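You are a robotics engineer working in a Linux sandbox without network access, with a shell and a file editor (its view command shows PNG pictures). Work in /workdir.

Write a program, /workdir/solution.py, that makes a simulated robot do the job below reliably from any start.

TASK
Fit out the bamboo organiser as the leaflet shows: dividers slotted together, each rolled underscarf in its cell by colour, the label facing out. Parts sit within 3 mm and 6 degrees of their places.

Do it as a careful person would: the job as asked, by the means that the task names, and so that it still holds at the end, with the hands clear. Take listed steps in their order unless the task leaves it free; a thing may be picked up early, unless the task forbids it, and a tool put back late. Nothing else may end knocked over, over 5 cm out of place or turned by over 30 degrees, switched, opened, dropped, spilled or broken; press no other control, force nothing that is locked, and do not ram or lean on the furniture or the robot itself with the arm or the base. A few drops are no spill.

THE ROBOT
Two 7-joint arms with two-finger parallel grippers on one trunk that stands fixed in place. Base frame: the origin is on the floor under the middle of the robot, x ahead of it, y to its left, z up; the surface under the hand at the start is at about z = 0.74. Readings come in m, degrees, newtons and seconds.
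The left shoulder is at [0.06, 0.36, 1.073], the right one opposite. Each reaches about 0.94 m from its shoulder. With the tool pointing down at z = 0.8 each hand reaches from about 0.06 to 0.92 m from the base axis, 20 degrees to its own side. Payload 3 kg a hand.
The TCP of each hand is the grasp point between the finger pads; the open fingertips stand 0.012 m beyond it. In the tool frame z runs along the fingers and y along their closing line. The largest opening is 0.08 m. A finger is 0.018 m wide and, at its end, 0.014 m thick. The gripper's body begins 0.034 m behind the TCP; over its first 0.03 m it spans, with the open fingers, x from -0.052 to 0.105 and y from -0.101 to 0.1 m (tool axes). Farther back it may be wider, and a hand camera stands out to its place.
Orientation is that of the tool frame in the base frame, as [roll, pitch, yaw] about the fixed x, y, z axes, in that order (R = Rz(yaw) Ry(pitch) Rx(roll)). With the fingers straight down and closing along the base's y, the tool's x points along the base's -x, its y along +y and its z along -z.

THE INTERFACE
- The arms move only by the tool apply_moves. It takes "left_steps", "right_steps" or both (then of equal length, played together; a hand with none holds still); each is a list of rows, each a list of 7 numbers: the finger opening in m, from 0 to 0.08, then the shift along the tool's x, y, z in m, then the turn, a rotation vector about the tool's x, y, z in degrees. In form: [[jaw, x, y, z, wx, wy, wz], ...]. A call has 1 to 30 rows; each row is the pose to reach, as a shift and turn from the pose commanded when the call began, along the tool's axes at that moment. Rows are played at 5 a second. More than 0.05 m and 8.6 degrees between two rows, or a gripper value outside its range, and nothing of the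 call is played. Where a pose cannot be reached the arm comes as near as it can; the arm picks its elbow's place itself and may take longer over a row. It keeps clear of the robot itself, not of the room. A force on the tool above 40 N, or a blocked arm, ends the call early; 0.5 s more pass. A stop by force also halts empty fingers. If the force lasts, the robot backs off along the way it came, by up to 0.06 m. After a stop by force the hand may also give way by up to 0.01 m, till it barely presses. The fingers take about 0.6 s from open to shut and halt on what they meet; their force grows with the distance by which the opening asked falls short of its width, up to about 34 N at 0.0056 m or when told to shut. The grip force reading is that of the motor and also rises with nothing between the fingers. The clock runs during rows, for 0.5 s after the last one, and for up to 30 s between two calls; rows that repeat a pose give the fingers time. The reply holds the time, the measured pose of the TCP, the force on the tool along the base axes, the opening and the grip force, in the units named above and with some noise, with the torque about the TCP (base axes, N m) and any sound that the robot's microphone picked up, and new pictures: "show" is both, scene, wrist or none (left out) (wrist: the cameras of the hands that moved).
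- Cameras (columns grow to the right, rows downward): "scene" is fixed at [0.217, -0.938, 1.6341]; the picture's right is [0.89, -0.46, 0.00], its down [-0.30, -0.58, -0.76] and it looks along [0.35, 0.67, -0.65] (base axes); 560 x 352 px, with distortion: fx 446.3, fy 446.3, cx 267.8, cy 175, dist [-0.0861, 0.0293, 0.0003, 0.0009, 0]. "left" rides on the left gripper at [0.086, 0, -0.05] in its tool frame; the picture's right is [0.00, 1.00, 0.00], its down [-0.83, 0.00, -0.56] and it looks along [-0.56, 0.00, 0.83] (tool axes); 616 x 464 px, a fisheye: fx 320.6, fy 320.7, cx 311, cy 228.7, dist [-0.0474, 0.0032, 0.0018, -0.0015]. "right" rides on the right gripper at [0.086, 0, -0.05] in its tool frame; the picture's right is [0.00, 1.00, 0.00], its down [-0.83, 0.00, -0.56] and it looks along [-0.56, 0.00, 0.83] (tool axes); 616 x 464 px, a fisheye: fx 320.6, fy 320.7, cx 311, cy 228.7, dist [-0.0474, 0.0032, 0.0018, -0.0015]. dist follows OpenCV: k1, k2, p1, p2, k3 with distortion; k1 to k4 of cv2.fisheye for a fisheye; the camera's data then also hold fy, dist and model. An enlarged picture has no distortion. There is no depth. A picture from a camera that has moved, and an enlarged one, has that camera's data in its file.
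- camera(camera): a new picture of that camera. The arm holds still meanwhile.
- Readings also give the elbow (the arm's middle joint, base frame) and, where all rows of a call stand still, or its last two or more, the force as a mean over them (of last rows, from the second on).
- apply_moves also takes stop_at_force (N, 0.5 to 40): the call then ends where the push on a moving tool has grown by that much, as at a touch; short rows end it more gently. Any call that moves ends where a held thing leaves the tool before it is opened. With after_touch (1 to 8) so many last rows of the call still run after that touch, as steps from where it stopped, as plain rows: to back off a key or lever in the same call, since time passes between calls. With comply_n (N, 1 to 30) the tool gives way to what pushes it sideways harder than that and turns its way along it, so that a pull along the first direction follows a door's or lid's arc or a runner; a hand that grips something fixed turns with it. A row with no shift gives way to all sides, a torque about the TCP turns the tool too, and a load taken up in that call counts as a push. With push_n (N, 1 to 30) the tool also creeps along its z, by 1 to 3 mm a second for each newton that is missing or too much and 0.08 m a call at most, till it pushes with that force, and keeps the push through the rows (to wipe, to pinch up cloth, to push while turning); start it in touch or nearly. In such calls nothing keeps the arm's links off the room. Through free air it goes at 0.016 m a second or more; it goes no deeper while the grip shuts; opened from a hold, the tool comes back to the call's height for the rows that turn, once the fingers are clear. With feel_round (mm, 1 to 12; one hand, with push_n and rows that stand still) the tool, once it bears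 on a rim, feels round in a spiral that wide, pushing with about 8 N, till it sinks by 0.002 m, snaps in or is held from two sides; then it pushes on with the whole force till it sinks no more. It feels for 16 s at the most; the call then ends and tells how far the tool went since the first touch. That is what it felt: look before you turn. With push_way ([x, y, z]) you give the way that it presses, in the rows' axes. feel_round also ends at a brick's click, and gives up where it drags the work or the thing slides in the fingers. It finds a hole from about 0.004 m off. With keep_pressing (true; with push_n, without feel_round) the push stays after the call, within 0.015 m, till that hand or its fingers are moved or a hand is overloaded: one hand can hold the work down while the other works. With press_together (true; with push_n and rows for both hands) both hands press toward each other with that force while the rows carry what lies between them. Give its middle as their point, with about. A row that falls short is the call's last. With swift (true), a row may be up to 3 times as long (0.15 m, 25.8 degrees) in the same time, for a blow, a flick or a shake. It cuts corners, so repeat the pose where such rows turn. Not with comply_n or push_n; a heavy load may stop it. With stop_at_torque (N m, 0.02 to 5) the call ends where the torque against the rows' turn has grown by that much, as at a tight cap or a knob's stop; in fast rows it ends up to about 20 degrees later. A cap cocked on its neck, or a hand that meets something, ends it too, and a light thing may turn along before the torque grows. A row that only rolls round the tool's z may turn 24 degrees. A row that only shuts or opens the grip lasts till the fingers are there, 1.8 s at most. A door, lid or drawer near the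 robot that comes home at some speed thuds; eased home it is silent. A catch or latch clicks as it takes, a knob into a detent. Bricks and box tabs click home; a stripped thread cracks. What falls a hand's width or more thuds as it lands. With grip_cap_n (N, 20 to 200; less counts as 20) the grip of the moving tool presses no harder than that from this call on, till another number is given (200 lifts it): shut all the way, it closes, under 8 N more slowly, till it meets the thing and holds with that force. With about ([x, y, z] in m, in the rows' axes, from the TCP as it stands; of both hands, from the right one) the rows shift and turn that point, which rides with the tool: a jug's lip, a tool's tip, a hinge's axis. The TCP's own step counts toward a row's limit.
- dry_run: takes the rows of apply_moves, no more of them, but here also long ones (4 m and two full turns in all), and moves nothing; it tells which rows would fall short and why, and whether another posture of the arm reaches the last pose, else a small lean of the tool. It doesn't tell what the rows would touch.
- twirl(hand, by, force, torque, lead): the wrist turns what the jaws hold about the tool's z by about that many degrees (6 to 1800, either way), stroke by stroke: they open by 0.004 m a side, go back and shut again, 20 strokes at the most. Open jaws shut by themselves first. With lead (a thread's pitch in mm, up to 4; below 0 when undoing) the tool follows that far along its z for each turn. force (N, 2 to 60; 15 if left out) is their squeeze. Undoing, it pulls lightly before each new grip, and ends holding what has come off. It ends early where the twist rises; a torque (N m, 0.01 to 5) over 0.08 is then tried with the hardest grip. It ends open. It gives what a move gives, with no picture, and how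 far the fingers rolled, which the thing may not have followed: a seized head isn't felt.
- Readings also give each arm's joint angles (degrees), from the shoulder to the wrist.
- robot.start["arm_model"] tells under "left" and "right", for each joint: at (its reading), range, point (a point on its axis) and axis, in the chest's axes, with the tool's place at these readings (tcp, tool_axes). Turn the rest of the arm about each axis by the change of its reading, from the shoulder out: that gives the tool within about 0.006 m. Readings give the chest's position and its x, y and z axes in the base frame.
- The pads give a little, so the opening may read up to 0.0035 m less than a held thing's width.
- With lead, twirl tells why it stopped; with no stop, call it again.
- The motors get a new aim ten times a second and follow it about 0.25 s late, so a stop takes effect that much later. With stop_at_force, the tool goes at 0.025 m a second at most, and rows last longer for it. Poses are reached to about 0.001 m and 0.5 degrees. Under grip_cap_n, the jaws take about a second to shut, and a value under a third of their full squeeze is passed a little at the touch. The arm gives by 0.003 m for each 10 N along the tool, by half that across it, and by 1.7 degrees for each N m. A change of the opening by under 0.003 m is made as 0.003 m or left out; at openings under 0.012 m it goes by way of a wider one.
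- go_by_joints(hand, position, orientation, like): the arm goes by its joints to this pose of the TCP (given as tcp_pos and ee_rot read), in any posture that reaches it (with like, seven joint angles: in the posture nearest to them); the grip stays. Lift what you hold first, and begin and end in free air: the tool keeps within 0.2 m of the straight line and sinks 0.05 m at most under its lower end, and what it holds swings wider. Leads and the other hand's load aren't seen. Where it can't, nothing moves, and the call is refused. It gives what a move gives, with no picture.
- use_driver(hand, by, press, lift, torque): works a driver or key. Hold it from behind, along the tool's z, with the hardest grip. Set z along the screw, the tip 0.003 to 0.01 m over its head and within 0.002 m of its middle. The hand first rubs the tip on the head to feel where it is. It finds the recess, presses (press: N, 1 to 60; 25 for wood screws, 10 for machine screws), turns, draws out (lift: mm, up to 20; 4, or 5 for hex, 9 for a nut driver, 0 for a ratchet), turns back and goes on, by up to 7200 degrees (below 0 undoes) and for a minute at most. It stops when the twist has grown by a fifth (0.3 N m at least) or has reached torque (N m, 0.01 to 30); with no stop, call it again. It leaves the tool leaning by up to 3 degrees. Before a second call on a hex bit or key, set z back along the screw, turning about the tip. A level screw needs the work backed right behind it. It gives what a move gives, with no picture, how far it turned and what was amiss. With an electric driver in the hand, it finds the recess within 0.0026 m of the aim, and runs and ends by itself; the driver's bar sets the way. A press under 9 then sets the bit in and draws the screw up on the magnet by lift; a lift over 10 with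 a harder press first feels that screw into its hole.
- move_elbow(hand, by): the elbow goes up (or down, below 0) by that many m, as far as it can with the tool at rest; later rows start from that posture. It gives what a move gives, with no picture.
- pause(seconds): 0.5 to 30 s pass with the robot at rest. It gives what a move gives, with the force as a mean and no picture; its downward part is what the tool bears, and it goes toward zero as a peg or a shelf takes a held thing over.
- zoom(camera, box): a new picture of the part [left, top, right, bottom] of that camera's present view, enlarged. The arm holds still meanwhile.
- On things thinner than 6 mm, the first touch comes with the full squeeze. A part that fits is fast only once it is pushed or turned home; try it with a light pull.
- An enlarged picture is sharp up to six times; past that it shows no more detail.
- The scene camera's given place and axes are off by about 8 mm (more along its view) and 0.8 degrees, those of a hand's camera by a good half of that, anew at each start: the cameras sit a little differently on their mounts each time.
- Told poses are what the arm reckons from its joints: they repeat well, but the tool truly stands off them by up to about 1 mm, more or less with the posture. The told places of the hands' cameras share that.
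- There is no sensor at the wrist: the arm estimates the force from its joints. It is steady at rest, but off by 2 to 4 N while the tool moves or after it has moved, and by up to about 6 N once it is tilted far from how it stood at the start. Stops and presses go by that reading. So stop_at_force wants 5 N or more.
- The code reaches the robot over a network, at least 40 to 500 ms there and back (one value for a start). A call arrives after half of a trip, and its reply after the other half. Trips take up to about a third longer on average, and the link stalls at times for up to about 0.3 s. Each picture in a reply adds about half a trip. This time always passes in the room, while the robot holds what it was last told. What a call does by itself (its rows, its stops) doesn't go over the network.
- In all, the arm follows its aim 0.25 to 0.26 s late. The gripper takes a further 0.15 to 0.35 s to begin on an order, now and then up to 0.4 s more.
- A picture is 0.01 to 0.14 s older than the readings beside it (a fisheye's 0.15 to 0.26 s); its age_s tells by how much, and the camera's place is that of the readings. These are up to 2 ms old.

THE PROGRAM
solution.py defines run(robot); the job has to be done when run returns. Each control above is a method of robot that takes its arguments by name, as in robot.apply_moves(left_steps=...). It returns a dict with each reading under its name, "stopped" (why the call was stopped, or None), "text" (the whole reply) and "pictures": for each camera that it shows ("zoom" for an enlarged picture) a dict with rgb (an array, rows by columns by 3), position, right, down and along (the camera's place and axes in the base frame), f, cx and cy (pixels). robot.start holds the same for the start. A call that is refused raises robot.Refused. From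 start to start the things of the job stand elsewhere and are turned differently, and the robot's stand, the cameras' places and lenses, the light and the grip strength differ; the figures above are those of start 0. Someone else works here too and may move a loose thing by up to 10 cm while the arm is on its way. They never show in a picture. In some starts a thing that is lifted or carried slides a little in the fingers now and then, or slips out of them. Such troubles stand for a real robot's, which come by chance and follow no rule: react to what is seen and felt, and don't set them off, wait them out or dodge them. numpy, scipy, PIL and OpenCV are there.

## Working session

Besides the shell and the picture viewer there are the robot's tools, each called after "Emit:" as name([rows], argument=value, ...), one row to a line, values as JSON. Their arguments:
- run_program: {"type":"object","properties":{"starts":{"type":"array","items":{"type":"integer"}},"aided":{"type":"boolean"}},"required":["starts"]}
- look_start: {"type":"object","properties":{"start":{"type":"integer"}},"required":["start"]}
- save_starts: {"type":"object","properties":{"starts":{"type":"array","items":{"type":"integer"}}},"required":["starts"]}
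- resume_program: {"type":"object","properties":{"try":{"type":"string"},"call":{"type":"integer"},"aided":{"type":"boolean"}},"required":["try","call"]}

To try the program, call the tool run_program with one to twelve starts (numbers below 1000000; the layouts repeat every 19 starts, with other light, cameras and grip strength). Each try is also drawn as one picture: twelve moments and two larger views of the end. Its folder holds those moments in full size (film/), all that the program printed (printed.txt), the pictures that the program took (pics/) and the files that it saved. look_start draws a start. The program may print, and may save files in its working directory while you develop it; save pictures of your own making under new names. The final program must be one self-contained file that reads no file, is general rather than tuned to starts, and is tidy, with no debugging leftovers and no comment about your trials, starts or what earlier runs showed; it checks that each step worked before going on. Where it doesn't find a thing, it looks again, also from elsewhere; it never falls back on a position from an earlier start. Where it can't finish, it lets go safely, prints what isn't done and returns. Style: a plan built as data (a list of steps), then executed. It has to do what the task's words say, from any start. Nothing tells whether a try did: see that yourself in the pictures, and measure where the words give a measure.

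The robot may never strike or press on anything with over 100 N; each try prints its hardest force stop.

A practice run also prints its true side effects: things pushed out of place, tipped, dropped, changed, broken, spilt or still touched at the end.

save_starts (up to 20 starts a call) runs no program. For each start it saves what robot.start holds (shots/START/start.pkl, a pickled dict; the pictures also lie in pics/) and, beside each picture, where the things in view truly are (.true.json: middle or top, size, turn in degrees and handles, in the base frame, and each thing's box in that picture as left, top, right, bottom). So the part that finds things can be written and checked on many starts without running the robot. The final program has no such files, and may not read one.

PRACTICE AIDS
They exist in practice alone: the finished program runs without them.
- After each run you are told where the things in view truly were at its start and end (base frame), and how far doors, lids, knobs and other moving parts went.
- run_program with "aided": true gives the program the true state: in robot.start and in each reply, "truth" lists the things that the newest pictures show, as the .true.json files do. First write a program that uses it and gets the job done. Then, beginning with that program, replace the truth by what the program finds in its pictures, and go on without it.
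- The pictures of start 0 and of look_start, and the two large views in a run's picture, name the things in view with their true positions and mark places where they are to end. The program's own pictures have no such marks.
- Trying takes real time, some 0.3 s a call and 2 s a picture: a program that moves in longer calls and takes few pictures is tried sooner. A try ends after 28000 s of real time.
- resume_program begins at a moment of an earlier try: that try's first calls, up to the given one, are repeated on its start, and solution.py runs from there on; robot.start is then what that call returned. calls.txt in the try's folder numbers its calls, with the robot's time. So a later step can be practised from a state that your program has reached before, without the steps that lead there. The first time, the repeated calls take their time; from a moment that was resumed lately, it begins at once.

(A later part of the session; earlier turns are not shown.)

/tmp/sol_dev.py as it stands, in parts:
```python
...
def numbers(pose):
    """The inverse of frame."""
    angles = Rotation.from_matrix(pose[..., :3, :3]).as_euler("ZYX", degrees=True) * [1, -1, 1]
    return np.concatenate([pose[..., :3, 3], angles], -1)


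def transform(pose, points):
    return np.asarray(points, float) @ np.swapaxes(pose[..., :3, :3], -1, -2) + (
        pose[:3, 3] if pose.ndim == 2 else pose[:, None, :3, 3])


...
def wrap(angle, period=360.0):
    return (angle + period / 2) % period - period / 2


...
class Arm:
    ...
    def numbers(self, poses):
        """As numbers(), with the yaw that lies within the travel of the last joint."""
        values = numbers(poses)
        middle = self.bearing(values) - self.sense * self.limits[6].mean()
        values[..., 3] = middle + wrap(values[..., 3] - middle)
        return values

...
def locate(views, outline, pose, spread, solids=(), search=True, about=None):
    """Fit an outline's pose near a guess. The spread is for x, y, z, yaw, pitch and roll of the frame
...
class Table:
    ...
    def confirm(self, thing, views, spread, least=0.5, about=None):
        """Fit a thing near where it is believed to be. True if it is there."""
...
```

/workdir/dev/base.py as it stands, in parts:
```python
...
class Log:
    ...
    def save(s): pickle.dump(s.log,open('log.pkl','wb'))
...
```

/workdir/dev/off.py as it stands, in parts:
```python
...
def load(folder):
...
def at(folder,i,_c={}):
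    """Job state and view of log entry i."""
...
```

View /tmp/m.png

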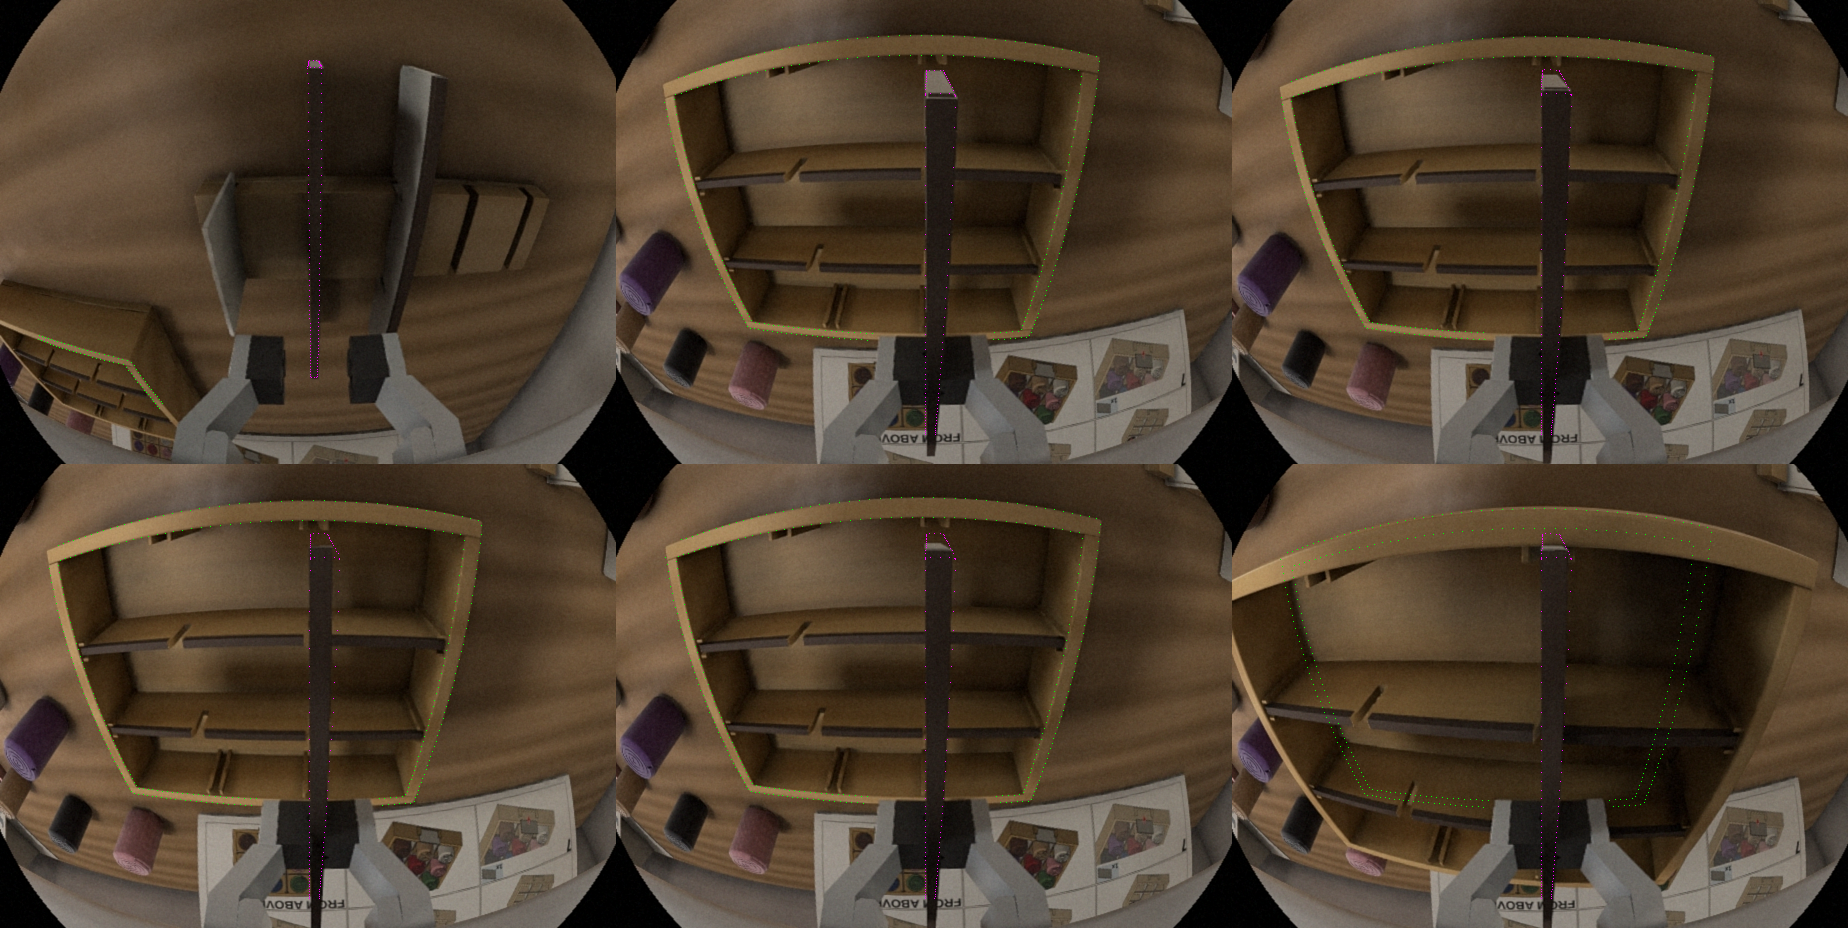

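```bash
cd /workdir; ls; ls dev runs | head -150; ls runs/001_start0/pics | head -40
```

```text
build.sh
dev
pics
runs
shots
solution.py
src
start0
t_sum.py
dev:
ana1.py
ana2.py
base.py
cal.pkl
collect.py
ed.py
exp1.py
exp2.py
exp3.py
exp4.py
exp5.py
exp6.py
exp7.py
g1.py
g2.py
g3.py
hold.py
judge.py
kin.py
lay.py
mont.py
off.py
r1.py
r2.py
replay.py
s2.py
s3.py
s4.py
showlog.py
sim.py
states.pkl
t1.py
t10.py
t11.py
t12.py
t13.py
t14.py
t15.py
t16.py
t17.py
t18.py
t19.py
t2.py
t20.py
t21.py
t22.py
t23.py
t24.py
t25.py
t26.py
t27.py
t28.py
t29.py
t3.py
t30.py
t31.py
t4.py
t5.py
t6.py
t7.py
t8.py
t9.py
unsure.py
vis0.py
wrap.py
x_cam.npy
x_tcp.npy

runs:
002_start0
003_start0
004_start0
005_start0
006_start1
006_start11
006_start3
006_start9
007_start20
007_start22
007_start25
007_start28
007_start30
007_start31
007_start32
007_start33
007_start34
007_start37
008_start0
009_start38
009_start42
010_start38
010_start39
010_start40
011_start41
011_start43
011_start44
011_start45
011_start46
011_start47
011_start48
011_start49
011_start50
011_start51
011_start54
011_start56
012_start0
012_start3
013_start0
013_start2
013_start3
013_start4
014_start1
014_start10
014_start11
014_start5
014_start6
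014_start7
014_start8
014_start9ls: cannot access 'runs/001_start0/pics': No such file or directory
```

```bash
cd /workdir; ls runs/00[2-5]_start0/pics | grep -i zoom | head -30; ls pics | head -30; cd dev; cat > t32.py <<'E'
from off import *
f='/workdir/runs/014_start7'
ims=[]
job,v=at(f,82)
im=Image.fromarray((v.rgb*1.6).clip(0,255).astype(np.uint8))
a=im.crop((0,150,300,440)).resize((900,870),Image.LANCZOS)
job,v=at(f,62)
im=Image.fromarray((v.rgb*1.8).clip(0,255).astype(np.uint8))
b=im.crop((130,30,360,110)).resize((920,320),Image.LANCZOS)
c=im.crop((160,230,360,340)).resize((920,506),Image.LANCZOS)
M=Image.new('RGB',(1820,870)); M.paste(a,(0,0)); M.paste(b,(900,0)); M.paste(c,(900,330)); M.save('/tmp/m.png')
E
python t32.py
```

```text
004_zoom.json
004_zoom.png
008_zoom.json
008_zoom.png
011_zoom.json
011_zoom.png
015_zoom.json
015_zoom.png
006_zoom.json
006_zoom.png
007_zoom.json
007_zoom.png
008_zoom.json
008_zoom.png
009_zoom.json
009_zoom.png
010_zoom.json
010_zoom.png
011_zoom.json
011_zoom.png
012_zoom.json
012_zoom.png
019_zoom.json
019_zoom.png
023_zoom.json
023_zoom.png
019_zoom.json
019_zoom.png
023_zoom.json
023_zoom.png
a.png
b.png
m_scene0.png
m_scene1.png
```

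View /tmp/m.png

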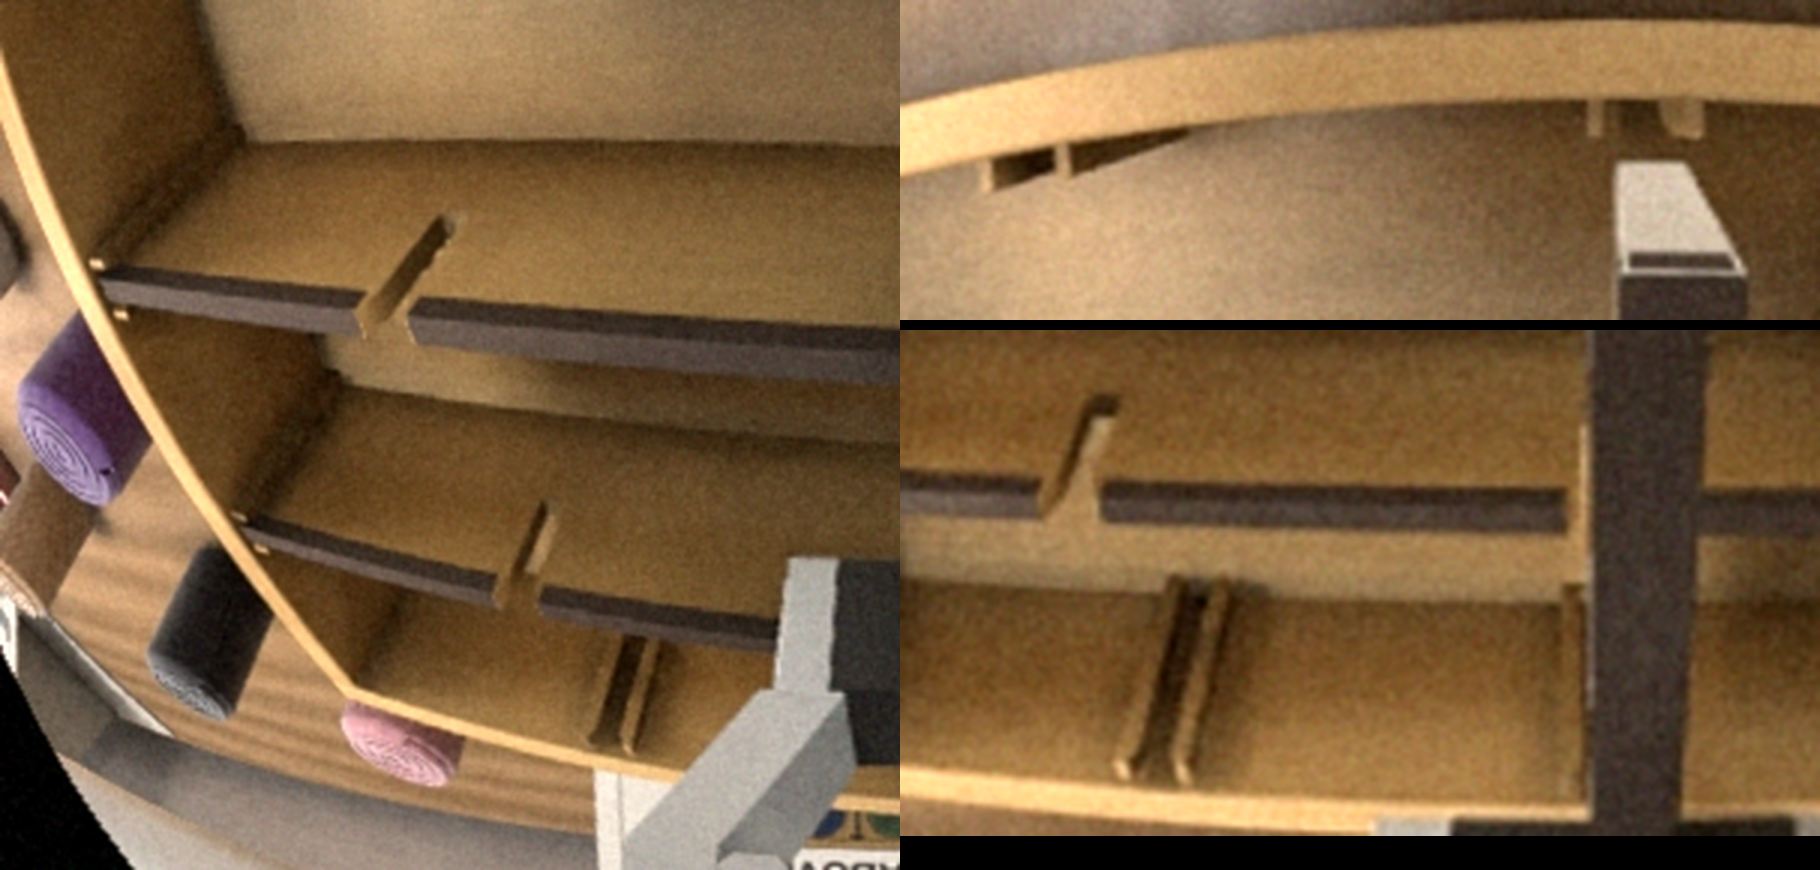

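```bash
cd /workdir/dev; cat > t33.py <<'E'
from off import *
for f in sorted(glob.glob('/workdir/runs/01[34]_start*')):
    L=pickle.load(open(f+'/log.pkl','rb'))
    for i,(n,kw,r,st) in enumerate(L):
        if not st or 'divider' not in st['step'] or not r.get('pictures'): continue
        s=list(r['pictures'])[0]; h=st['arms'][s][4]
        if not h or i+2>=len(L) or 'stop_at_force' not in L[i+2][1]: continue
        job,v=at(f,i); T=job.table; a=v.arm; p=a.held.part
        T.confirm(T.box,[v],(1.5,1.5,.3,.6,0,0))
        pose,res=locate([v],p.kind.outline,v.hand@a.held.pose,(0.5,1,3,0.7,3,0.7),about=v.hand)
        job.left.link.readings=L[i+2][2]
        N=numbers(inv(T.box.pose)@a.pose@a.held.pose); N[3]=wrap(N[3],90)
        M=numbers(inv(T.box.pose)@a.pose@inv(v.hand)@pose); M[3]=wrap(M[3],90)
        t=min([t for t in v.truth if 'divider' in t['name']],key=lambda t:norm(np.array(t['centre'])*1000-pose[:3,3]))
        d=transform(inv(v.hand),np.array(t['centre'])*1000)-a.held.pose[:3,3]
        print(f[-7:],i,p.name[:9],'end',N.round(1),'fit',res.shift.round(1),round(res.support,2),'true',d.round(1),t['tilt'],'tq',L[i+2][2][s+'_ft_torque'],'BLOCK' if N[2]>33 else '')
E
python t33.py
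```

```text
_start1 42 second lo end [-0.3 27.6 28.1  0.  -0.   0.2] fit [ 0.2  0.2  0.7 -0.1 -0.4 -0.1] 0.92 true [ 0.4  0.6 -0.2] 0 tq [-0.17, -0.04, -0.03] 
_start1 54 first lon end [ -0.5 -27.2  32.7  -0.4   0.2   0. ] fit [ 0.3  0.1 -3.2 -0.1 -2.6 -0.3] 0.75 true [-0.1  0.6 -5.5] 4 tq [-0.1, 0.18, 0.18] 
_start1 66 second sh end [31.9  0.4 27.9 -0.3 -0.1  0.1] fit [-0.3  0.1  1.3 -0.1  0.5  0.1] 0.91 true [ 0.4 -0.5  0.2] 0 tq [-0.1, 0.22, 0.01] 
_start1 78 first sho end [-31.6   0.1  28.1  -0.2  -0.    0.1] fit [-0.1  0.   1.5  0.2  0.5 -0. ] 0.9 true [ 0.3  0.6 -0.7] 0 tq [-0.08, 0.28, 0.09] 
start10 38 second lo end [-0.  27.9 28.1 -0.1 -0.   0. ] fit [ 0.2 -0.1  0.7 -0.1 -0.  -0.9] 0.66 true [0.3 0.8 0.5] 0 tq [0.03, 0.08, 0.09] 
start10 50 first lon end [  0.4 -27.7  27.8  -0.3   0.   -0.1] fit [ 0.  -0.   0.8  0.3  0.1 -0.8] 0.72 true [-0.3  0.2 -0.4] 0 tq [-0.06, 0.42, 0.13] 
start10 62 second sh end [32.1 -0.1 28.  -0.3 -0.   0. ] fit [ 0.  -0.   1.1 -0.  -1.  -1.2] 0.8 true [-2.3 -0.1 -0.6] 0 tq [-0.29, 0.21, 0.06] 
start10 74 first sho end [-32.1   0.1  27.9  -0.1  -0.1  -0.2] fit [-0.5  0.   2.2 -0.1  0.   0.1] 0.9 true [-1.3  0.1 -0.2] 0 tq [0.06, 0.28, 0.03] 
start11 41 second lo end [-0.1 27.5 27.9  0.   0.  -0.1] fit [-0.2 -0.2  1.5  0.1  0.8  0. ] 0.8 true [ 0.6 -0.6  0.5] 0 tq [-0.03, -0.16, 0.16] 
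start11 53 first lon end [ -0.5 -27.8  27.7  -0.    0.3  -0.1] fit [-0.1 -0.3  2.5  0.1  0.1 -0.2] 0.83 true [ 0.5 -0.1  0.2] 0 tq [0.0, 0.09, 0.08] 
start11 65 second sh end [32.5 -0.5 28.3 -0.   0.2  0.1] fit [ 0.  -0.1  1.7  0.1 -0.4  0. ] 0.86 true [ 0.  -0.5  0.2] 0 tq [0.06, 0.13, 0.05] 
start11 77 first sho end [-32.4   0.8  28.1  -0.   -0.2  -0. ] fit [ 0.1 -0.2  2.   0.  -0.4  0.2] 0.9 true [ 0.2 -0.5  0.2] 0 tq [-0.03, -0.11, 0.13] 
_start5 38 second lo end [ 0.4 26.7 27.9 -0.3 -0.   0. ] fit [-0.2  0.6  1.5  0.2 -1.   0. ] 0.76 true [ 0.   0.3 -0.4] 0 tq [-0.04, -0.2, -0.06] 
_start5 50 first lon end [  0.1 -27.3  27.8   0.1  -0.   -0. ] fit [ 0.2  0.5  0.9  0.2 -0.  -0.2] 0.84 true [ 0.4  0.2 -0.6] 0 tq [0.09, 0.03, 0.21] 
_start5 62 second sh end [32.  -0.3 27.6 -0.1  0.2  0. ] fit [-0.6  0.6  1.6  0.3 -0.9  0. ] 0.81 true [-0.5 -0.3  0.4] 0 tq [0.28, -0.09, 0.25] 
_start5 74 first sho end [-31.9  -0.1  27.6  -0.2  -0.   -0.3] fit [ 0.2  0.6  2.3  0.1  0.1 -0.3] 0.93 true [ 0.1 -0.1 -0.1] 0 tq [0.09, 0.15, 0.25] 
_start6 38 second lo end [ 0.1 27.4 28.1 -0.  -0.1  0.1] fit [ 0.   0.3  0.6 -0.1 -0.3 -0.3] 0.87 true [ 0.1 -1.   0.3] 0 tq [-0.1, -0.31, 0.2] 
_start6 50 first lon end [ -0.3 -27.3  27.9  -0.2   0.    0.1] fit [ 0.1  0.3  1.4 -0.1 -0.7  1. ] 0.83 true [ 0.2 -1.   0.3] 0 tq [0.07, -0.08, 0.16] 
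_start6 62 second sh end [31.8 -0.5 27.7 -0.1 -0.1  0.1] fit [ 0.   0.2  2.   0.3 -0.4 -0.8] 0.89 true [1.8 0.5 0.3] 1 tq [0.11, -0.05, -0.06] 
_start6 74 first sho end [-32.4  -0.3  27.4  -0.   -0.1  -0.1] fit [ 0.3 -0.   2.1  0.5 -0.1  0.1] 0.87 true [1.7 0.2 0.4] 0 tq [0.12, -0.15, 0.1] 
_start7 38 second lo end [-0.2 27.8 27.7 -0.  -0.2 -0.2] fit [-0.   0.3  1.8  0.  -0.6 -0. ] 0.86 true [ 0.  -0.1 -0.2] 0 tq [-0.02, 0.16, 0.07] 
_start7 50 first lon end [ -0.5 -27.3  27.4  -0.   -0.1   0. ] fit [-0.1  0.3  1.7 -0.3 -0.5 -0.1] 0.84 true [ 0.8 -0.4 -0.6] 0 tq [0.17, 0.24, 0.02] 
_start7 62 second sh end [31.8  0.1 63.4 -0.2  0.2 -0.1] fit [ 0.3  0.5  1.   0.3 -0.9 -0.1] 0.87 true [ 0.5 -0.6 -0.2] 0 tq [0.05, 0.04, -0.03] BLOCK
_start7 66 second sh end [32.6 -0.3 54.2  0.3  0.3  0. ] fit [ 0.1  0.5  0.9  0.3  2.5 -0.3] 0.9 true [ 0.8 -0.  -0.4] 3 tq [0.16, 0.09, 0.19] BLOCK
_start7 70 second sh end [31.6 -0.8 54.4  0.3  0.4 -0.3] fit [ 0.2  0.4  0.7  0.5  5.7 -0.3] 0.74 true [3.5 0.1 0.5] 11 tq [-0.04, 0.05, -0.12] BLOCK
_start7 74 second sh end [30.8 -2.5 71.9  0.   0.1  0. ] fit [-0.2  0.5 -0.2  0.4  6.8  0.1] 0.83 true [ 2.8 -0.5  0.1] 11 tq [0.15, 0.17, 0.09] BLOCK
_start7 78 second sh end [32.2  2.  52.2 -0.   0.  -0.1] fit [-0.   0.4  1.6  0.4  5.2 -0.3] 0.85 true [ 1.5 -0.4  0.7] 6 tq [0.11, 0.06, 0.21] BLOCK
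_start7 97 first sho end [-32.1   0.   64.9   0.3   0.5   0. ] fit [ 0.3  0.3  0.5  0.1  0.3 -0.5] 0.74 true [ 0.4 -0.7  0.1] 0 tq [0.05, 0.04, 0.05] BLOCK
_start7 101 first sho end [-31.4  -1.6  68.4  -0.2   0.1   0.3] fit [0.1 0.3 1.6 0.1 1.9 0. ] 0.85 true [ 1.  -0.3  0.5] 1 tq [0.2, 0.12, 0.11] BLOCK
_start7 105 first sho end [-33.    0.5  47.2  -0.2  -0.2  -0.2] fit [0.2 0.2 0.8 0.2 1.5 0.1] 0.71 true [ 0.5 -0.   0.6] 1 tq [0.17, 0.12, 0.01] BLOCK
_start7 109 first sho end [-32.8  -3.6  68.3   0.1   0.6   0.1] fit [ 0.5  0.3  2.   0.1 -0.3  0.2] 0.81 true [0.7 0.1 0.6] 0 tq [0.06, 0.09, 0.11] BLOCK
_start7 113 first sho end [-31.    1.6  67.6   0.1  -0.2  -0.1] fit [0.1 0.3 1.2 0.2 0.9 0. ] 0.79 true [ 1.  -0.7  0.5] 1 tq [0.14, 0.07, 0.07] BLOCK
_start7 117 first sho end [-32.4   1.   61.1  -0.   -0.    0. ] fit [0.1 0.3 1.7 0.2 0.8 0.1] 0.78 true [ 0.6 -0.8  0.1] 0 tq [0.0, 0.22, 0.0] BLOCK
_start8 38 second lo end [-0.4 27.9 28.2  0.  -0.1  0.3] fit [ 0.2  0.1  0.9 -0.2 -0.4 -0.5] 0.9 true [ 0.9 -0.1 -0.4] 1 tq [0.07, -0.23, 0.27] 
_start8 50 first lon end [  0.4 -27.1  27.6  -0.1  -0.2   0.2] fit [ 0.2  0.   1.4  0.2 -0.3  0.1] 0.87 true [0.8 0.4 0.3] 0 tq [0.0, -0.02, -0.02] 
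_start8 62 second sh end [32.2  0.1 27.5  0.  -0.   0.1] fit [-0.2 -0.1  1.6  0.5  1.1  0.1] 0.78 true [-0.3 -1.4  0.1] 0 tq [0.11, -0.34, 0.04] 
_start8 74 first sho end [-31.9  -0.2  28.3   0.2   0.   -0.2] fit [-0.2 -0.1  1.8  0.1  0.5  0.5] 0.88 true [ 0.  -0.8 -0.4] 1 tq [-0.01, -0.43, 0.14] 
_start9 40 second lo end [-0.3 27.9 28.1  0.2 -0.  -0.1] fit [ 0.3 -0.3  2.2 -0.1 -0.4  0.1] 0.84 true [-1.   0.4 -0.2] 1 tq [-0.17, 0.09, -0.02] 
_start9 52 first lon end [ -0.  -27.6  27.3  -0.1  -0.1  -0.4] fit [ 0.1 -0.2  1.2  0.1 -0.1  0. ] 0.88 true [-0.9  0.4 -0.2] 0 tq [-0.13, 0.03, -0.04] 
_start9 64 second sh end [32.2  0.1 27.1 -0.1 -0.2  0. ] fit [-0.1 -0.1  1.5 -0.1 -0.1  0. ] 0.84 true [-0.3  0.   0.6] 1 tq [-0.18, -0.1, 0.11] 
_start9 76 first sho end [-31.8   0.8  27.8  -0.1  -0.   -0.1] fit [-0.  -0.4  2.3 -0.1 -0.2  0. ] 0.79 true [ 0.4  0.6 -0.2] 0 tq [-0.01, -0.2, 0.12] 
```

```bash
cd /workdir; python - <<'E'
from PIL import Image
import glob
fs=sorted(glob.glob('runs/00[2-5]_start0/pics/*zoom.png'))
print(fs)
ims=[Image.open(f) for f in fs]
M=Image.new('RGB',(400*5,300*3))
for k,i in enumerate(ims[:15]):
    i=i.copy(); i.thumbnail((400,300)); M.paste(i,(k%5*400,k//5*300))
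M.save('/tmp/m.png')
E
```

```text
['runs/002_start0/pics/004_zoom.png', 'runs/002_start0/pics/008_zoom.png', 'runs/002_start0/pics/011_zoom.png', 'runs/002_start0/pics/015_zoom.png', 'runs/003_start0/pics/006_zoom.png', 'runs/003_start0/pics/007_zoom.png', 'runs/003_start0/pics/008_zoom.png', 'runs/003_start0/pics/009_zoom.png', 'runs/003_start0/pics/010_zoom.png', 'runs/003_start0/pics/011_zoom.png', 'runs/003_start0/pics/012_zoom.png', 'runs/003_start0/pics/019_zoom.png', 'runs/003_start0/pics/023_zoom.png', 'runs/004_start0/pics/019_zoom.png', 'runs/004_start0/pics/023_zoom.png', 'runs/004_start0/pics/024_zoom.png', 'runs/004_start0/pics/027_zoom.png', 'runs/004_start0/pics/032_zoom.png', 'runs/004_start0/pics/033_zoom.png', 'runs/004_start0/pics/037_zoom.png', 'runs/004_start0/pics/040_zoom.png', 'runs/004_start0/pics/041_zoom.png', 'runs/004_start0/pics/042_zoom.png', 'runs/004_start0/pics/054_zoom.png', 'runs/004_start0/pics/055_zoom.png', 'runs/004_start0/pics/056_zoom.png', 'runs/004_start0/pics/057_zoom.png', 'runs/004_start0/pics/060_zoom.png', 'runs/004_start0/pics/066_zoom.png', 'runs/004_start0/pics/067_zoom.png', 'runs/004_start0/pics/068_zoom.png', 'runs/004_start0/pics/071_zoom.png', 'runs/004_start0/pics/072_zoom.png', 'runs/005_start0/pics/005_zoom.png', 'runs/005_start0/pics/008_zoom.png', 'runs/005_start0/pics/009_zoom.png', 'runs/005_start0/pics/017_zoom.png', 'runs/005_start0/pics/032_zoom.png', 'runs/005_start0/pics/046_zoom.png', 'runs/005_start0/pics/061_zoom.png', 'runs/005_start0/pics/078_zoom.png', 'runs/005_start0/pics/084_zoom.png']
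```

View /tmp/m.png

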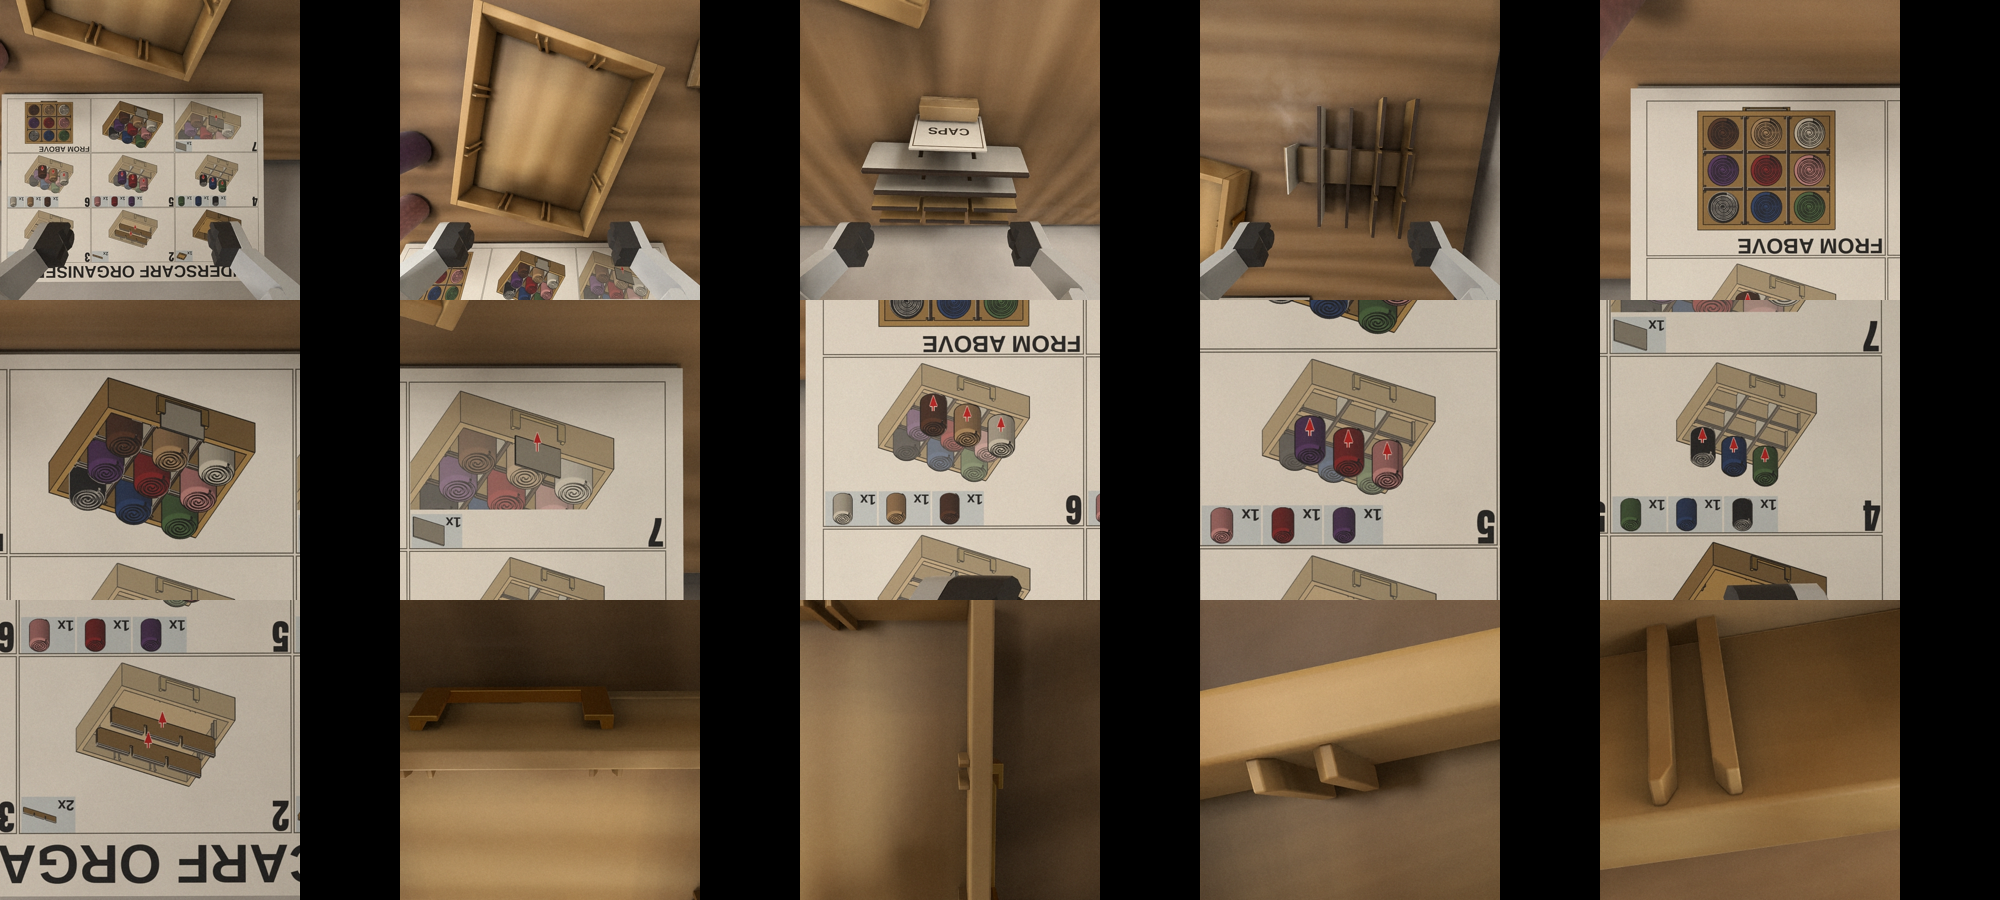

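```bash
cd /workdir; python - <<'E'
from PIL import Image
import glob
a=Image.open('runs/002_start0/pics/011_zoom.png'); print(a.size)
w,h=a.size
a=a.crop((int(w*.15),int(h*.3),int(w*.85),int(h*.8))); a=a.resize((a.width*2,a.height*2),Image.LANCZOS)
b=Image.open('runs/004_start0/pics/023_zoom.png'); b.thumbnail((700,700))
M=Image.new('RGB',(a.width+b.width,max(a.height,b.height))); M.paste(a,(0,0)); M.paste(b,(a.width,0)); M.save('/tmp/m.png'); print(M.size)
E
```

```text
(616, 616)
(1478, 616)
```

View /tmp/m.png

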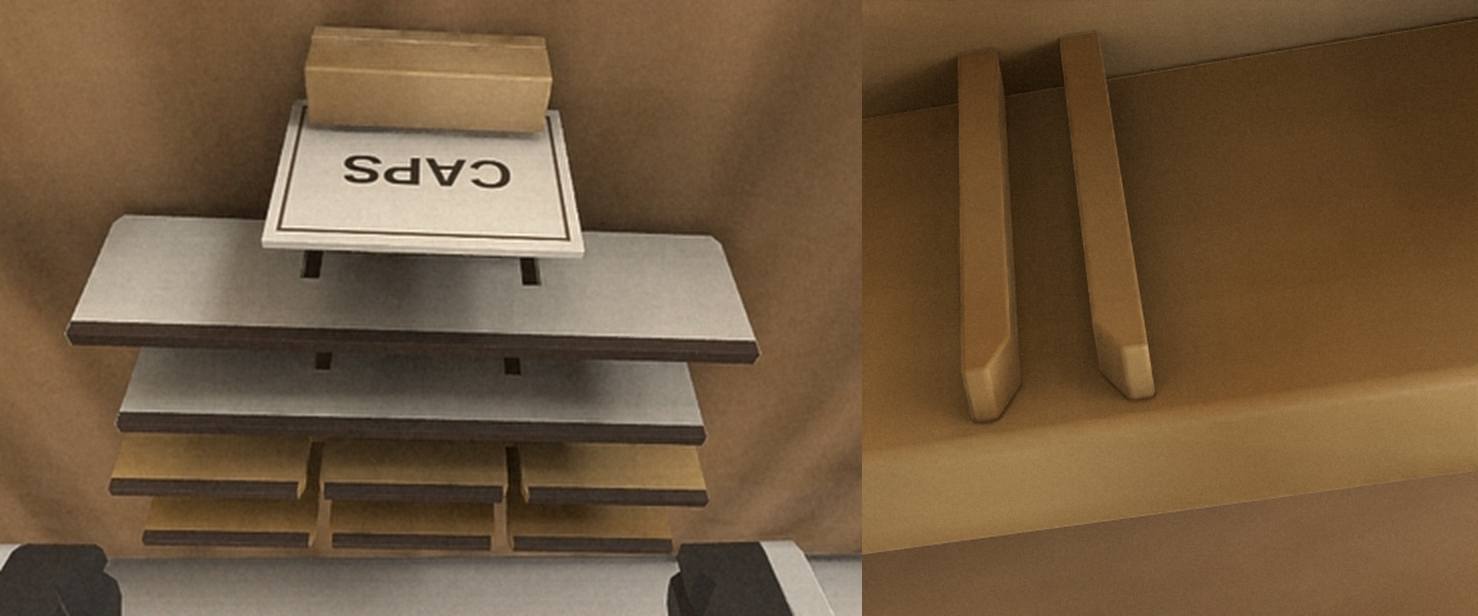

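```bash
cd /workdir/dev; cat > t34.py <<'E'
from off import *
def cases():
  for f in sorted(glob.glob('/workdir/runs/01[34]_start*')):
    L=pickle.load(open(f+'/log.pkl','rb'))
    for i,(n,kw,r,st) in enumerate(L):
        if not st or 'divider' not in st['step'] or not r.get('pictures'): continue
        s=list(r['pictures'])[0]; h=st['arms'][s][4]
        if not h or i+2>=len(L) or 'stop_at_force' not in L[i+2][1]: continue
        job,v=at(f,i); yield f,i,job,v
if __name__=='__main__':
  R=[]
  for f,i,job,v in cases():
        T=job.table; a=v.arm; p=a.held.part
        p0=pose=v.hand@a.held.pose
        for k in range(2):
            pose,res=locate([v],p.kind.outline,pose,(2,1,3,0.7,4,0.5) if k==0 else (1,.5,2,.4,2,.3),about=v.hand)
        t=min([t for t in v.truth if 'divider' in t['name']],key=lambda t:norm(np.array(t['centre'])*1000-pose[:3,3]))
        d=transform(inv(v.hand),np.array(t['centre'])*1000)-a.held.pose[:3,3]
        m=(inv(v.hand)@pose)[:3,3]-a.held.pose[:3,3]; ang=numbers(inv(v.hand)@pose@inv(a.held.pose))[3:]
        print(f[-7:],i,p.name[:9],'fit',m.round(1),ang.round(1),round(res.support,2),'err',res.error.round(2),'true',d.round(1),t['tilt'],'diff',(m-d).round(1))
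        if t['tilt']<2: R.append(np.r_[m-d,ang])
  R=np.array(R); print(R.mean(0),R.std(0))
E
python t34.py
```

```text
_start1 42 second lo fit [0.1 0.1 0.5] [-0.1 -0.4 -0.1] 0.92 err [0.14 0.08 0.28 0.07 0.32 0.2 ] true [ 0.4  0.6 -0.2] 0 diff [-0.3 -0.5  0.8]
_start1 54 first lon fit [-1.  -0.  -5.7] [-0.2 -5.  -0.3] 0.84 err [0.23 0.08 0.34 0.07 0.53 0.24] true [-0.1  0.6 -5.5] 4 diff [-0.9 -0.7 -0.2]
_start1 66 second sh fit [-0.3  0.2  2.2] [-0.1  0.7  0.1] 0.94 err [0.18 0.08 0.96 0.08 0.33 0.19] true [ 0.4 -0.5  0.2] 0 diff [-0.7  0.7  2. ]
_start1 78 first sho fit [-0.1  0.   2.5] [ 0.2  0.6 -0. ] 0.88 err [0.19 0.08 0.98 0.08 0.36 0.19] true [ 0.3  0.6 -0.7] 0 diff [-0.4 -0.6  3.2]
start10 38 second lo fit [ 0.1 -0.   0.9] [-0.1 -0.2  0.1] 0.67 err [0.07 0.08 0.33 0.08 0.22 0.18] true [0.3 0.8 0.5] 0 diff [-0.1 -0.8  0.4]
start10 50 first lon fit [ 0.1 -0.1  0.8] [ 0.3  0.1 -0.8] 0.72 err [0.09 0.08 0.23 0.09 0.31 0.12] true [-0.3  0.2 -0.4] 0 diff [ 0.3 -0.4  1.2]
start10 62 second sh fit [-1.   0.1  1.7] [ 0.1 -0.1 -0.2] 0.95 err [0.05 0.09 0.69 0.08 0.23 0.12] true [-2.3 -0.1 -0.6] 0 diff [1.3 0.2 2.3]
start10 74 first sho fit [-1.6  0.1  3.2] [0.  1.3 0. ] 0.87 err [0.07 0.09 0.81 0.07 0.34 0.12] true [-1.3  0.1 -0.2] 0 diff [-0.3  0.1  3.4]
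start11 41 second lo fit [ 0.2 -0.2  2.5] [ 0.   0.1 -0. ] 0.8 err [0.1  0.07 0.25 0.06 0.37 0.16] true [ 0.6 -0.6  0.5] 0 diff [-0.4  0.4  2. ]
start11 53 first lon fit [-0.1 -0.4  2.6] [ 0.1  0.1 -0.2] 0.83 err [0.11 0.07 0.59 0.06 0.43 0.17] true [ 0.5 -0.1  0.2] 0 diff [-0.6 -0.3  2.4]
start11 65 second sh fit [-0.1 -0.1  1.8] [ 0.1 -0.4  0. ] 0.86 err [0.11 0.06 0.78 0.05 0.31 0.19] true [ 0.  -0.5  0.2] 0 diff [-0.2  0.4  1.7]
start11 77 first sho fit [-0.  -0.2  2.2] [ 0.  -0.3  0.2] 0.9 err [0.11 0.06 0.78 0.05 0.35 0.19] true [ 0.2 -0.5  0.2] 0 diff [-0.2  0.4  2. ]
_start5 38 second lo fit [-1.2  0.8  3.4] [ 0.3  0.5 -0. ] 0.86 err [0.07 0.08 0.18 0.08 0.42 0.3 ] true [ 0.   0.3 -0.4] 0 diff [-1.3  0.5  3.8]
_start5 50 first lon fit [0.2 0.6 0.8] [ 0.2 -0.  -0.2] 0.84 err [0.06 0.06 0.19 0.06 0.21 0.22] true [ 0.4  0.2 -0.6] 0 diff [-0.2  0.3  1.5]
_start5 62 second sh fit [-0.6  0.6  1.6] [ 0.4  0.3 -0. ] 0.82 err [0.06 0.09 0.91 0.08 0.27 0.25] true [-0.5 -0.3  0.4] 0 diff [-0.1  0.9  1.1]
_start5 74 first sho fit [0.2 0.5 2.6] [ 0.1  0.1 -0.3] 0.94 err [0.06 0.07 0.84 0.07 0.29 0.21] true [ 0.1 -0.1 -0.1] 0 diff [0.  0.6 2.7]
_start6 38 second lo fit [ 0.  -0.1  2.4] [-0.3  0.  -0.1] 0.84 err [0.17 0.07 0.22 0.07 0.38 0.12] true [ 0.1 -1.   0.3] 0 diff [-0.1  1.   2.1]
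_start6 50 first lon fit [0.2 0.4 2.6] [-0.1  0.1  1.1] 0.83 err [0.23 0.05 0.25 0.06 0.58 0.11] true [ 0.2 -1.   0.3] 0 diff [-0.   1.4  2.3]
_start6 62 second sh fit [-0.1 -0.   2.1] [ 0.3 -0.4 -0.8] 0.89 err [0.12 0.07 0.66 0.06 0.27 0.12] true [1.8 0.5 0.3] 1 diff [-1.9 -0.5  1.8]
_start6 74 first sho fit [0.4 0.  1.7] [ 0.5 -0.4  0.1] 0.89 err [0.15 0.08 0.74 0.07 0.31 0.13] true [1.7 0.2 0.4] 0 diff [-1.3 -0.1  1.4]
_start7 38 second lo fit [-0.2  0.3  1.9] [ 0.  -0.6 -0. ] 0.85 err [0.11 0.06 0.52 0.06 0.29 0.11] true [ 0.  -0.1 -0.2] 0 diff [-0.2  0.4  2.1]
_start7 50 first lon fit [-0.2  0.2  2.4] [-0.3 -0.2 -0. ] 0.85 err [0.12 0.06 0.25 0.06 0.37 0.1 ] true [ 0.8 -0.4 -0.6] 0 diff [-1.   0.6  3. ]
_start7 62 second sh fit [0.2 0.5 0.5] [ 0.3 -0.9 -0.1] 0.85 err [0.14 0.07 0.86 0.06 0.3  0.17] true [ 0.5 -0.6 -0.2] 0 diff [-0.3  1.1  0.8]
_start7 66 second sh fit [0.6 0.4 1. ] [ 0.3  3.3 -0.3] 0.81 err [0.16 0.07 1.04 0.07 0.34 0.16] true [ 0.8 -0.  -0.4] 3 diff [-0.2  0.4  1.4]
_start7 70 second sh fit [1.8 0.5 0.9] [0.5 7.8 0.1] 0.89 err [0.19 0.07 1.14 0.09 1.38 0.3 ] true [3.5 0.1 0.5] 11 diff [-1.7  0.4  0.4]
_start7 74 second sh fit [1.9 0.5 0.8] [0.4 8.6 0. ] 0.88 err [0.2  0.07 1.14 0.09 1.31 0.3 ] true [ 2.8 -0.5  0.1] 11 diff [-0.9  1.   0.7]
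_start7 78 second sh fit [1.3 0.4 1.7] [ 0.4  5.2 -0.3] 0.86 err [0.16 0.06 0.95 0.06 0.36 0.14] true [ 1.5 -0.4  0.7] 6 diff [-0.2  0.7  1. ]
_start7 97 first sho fit [0.8 0.5 0.5] [ 0.1 -0.5  0.4] 0.78 err [0.21 0.07 0.94 0.07 0.72 0.15] true [ 0.4 -0.7  0.1] 0 diff [0.4 1.2 0.5]
_start7 101 first sho fit [0.8 0.4 1.8] [0.1 0.8 0.1] 0.84 err [0.14 0.07 0.9  0.06 0.29 0.15] true [ 1.  -0.3  0.5] 1 diff [-0.3  0.6  1.3]
_start7 105 first sho fit [0.6 0.3 0.9] [0.2 1.5 0.1] 0.72 err [0.15 0.07 1.02 0.06 0.31 0.15] true [ 0.5 -0.   0.6] 1 diff [0.1 0.3 0.3]
_start7 109 first sho fit [0.5 0.4 1.7] [ 0.1 -0.4  0.2] 0.82 err [0.14 0.07 0.86 0.06 0.29 0.14] true [0.7 0.1 0.6] 0 diff [-0.2  0.3  1.1]
_start7 113 first sho fit [0.5 0.3 1.8] [ 0.2 -0.3  0.1] 0.82 err [0.14 0.07 0.86 0.06 0.29 0.14] true [ 1.  -0.7  0.5] 1 diff [-0.5  1.   1.3]
_start7 117 first sho fit [0.4 0.4 1.2] [0.1 0.7 0. ] 0.78 err [0.17 0.08 1.13 0.07 0.33 0.16] true [ 0.6 -0.8  0.1] 0 diff [-0.2  1.2  1.2]
_start8 38 second lo fit [0.1 0.  0.9] [-0.2 -0.5 -0.1] 0.82 err [0.12 0.08 0.4  0.07 0.37 0.27] true [ 0.9 -0.1 -0.4] 1 diff [-0.9  0.1  1.2]
_start8 50 first lon fit [0.1 0.1 1.3] [ 0.2 -0.5  0.1] 0.86 err [0.13 0.08 0.45 0.07 0.37 0.18] true [0.8 0.4 0.3] 0 diff [-0.7 -0.3  1. ]
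_start8 62 second sh fit [ 0.1 -0.   2.2] [0.5 1.2 0.1] 0.82 err [0.1  0.07 1.06 0.06 0.41 0.2 ] true [-0.3 -1.4  0.1] 0 diff [0.4 1.4 2.1]
_start8 74 first sho fit [-0.1 -0.   2.3] [0.1 0.5 0.3] 0.84 err [0.1  0.07 0.88 0.06 0.33 0.25] true [ 0.  -0.8 -0.4] 1 diff [-0.1  0.8  2.8]
_start9 40 second lo fit [ 0.2 -0.2  2.6] [-0.1 -0.3  0.1] 0.87 err [0.09 0.06 0.26 0.06 0.3  0.2 ] true [-1.   0.4 -0.2] 1 diff [ 1.2 -0.6  2.8]
_start9 52 first lon fit [ 0.  -0.1  1.2] [ 0.1 -0.1  0. ] 0.87 err [0.08 0.07 0.27 0.07 0.29 0.21] true [-0.9  0.4 -0.2] 0 diff [ 0.9 -0.5  1.4]
_start9 64 second sh fit [-0.2 -0.1  2.3] [-0.1 -0.1 -0. ] 0.87 err [0.09 0.07 0.93 0.06 0.33 0.23] true [-0.3  0.   0.6] 1 diff [ 0.1 -0.1  1.7]
_start9 76 first sho fit [-0.1 -0.4  2.6] [-0.1 -0.2  0. ] 0.81 err [0.08 0.06 0.85 0.05 0.31 0.22] true [ 0.4  0.6 -0.2] 0 diff [-0.5 -1.   2.8]
[-0.23  0.28  1.82  0.09  0.06  0.  ] [0.62 0.64 0.86 0.19 0.56 0.29]
```

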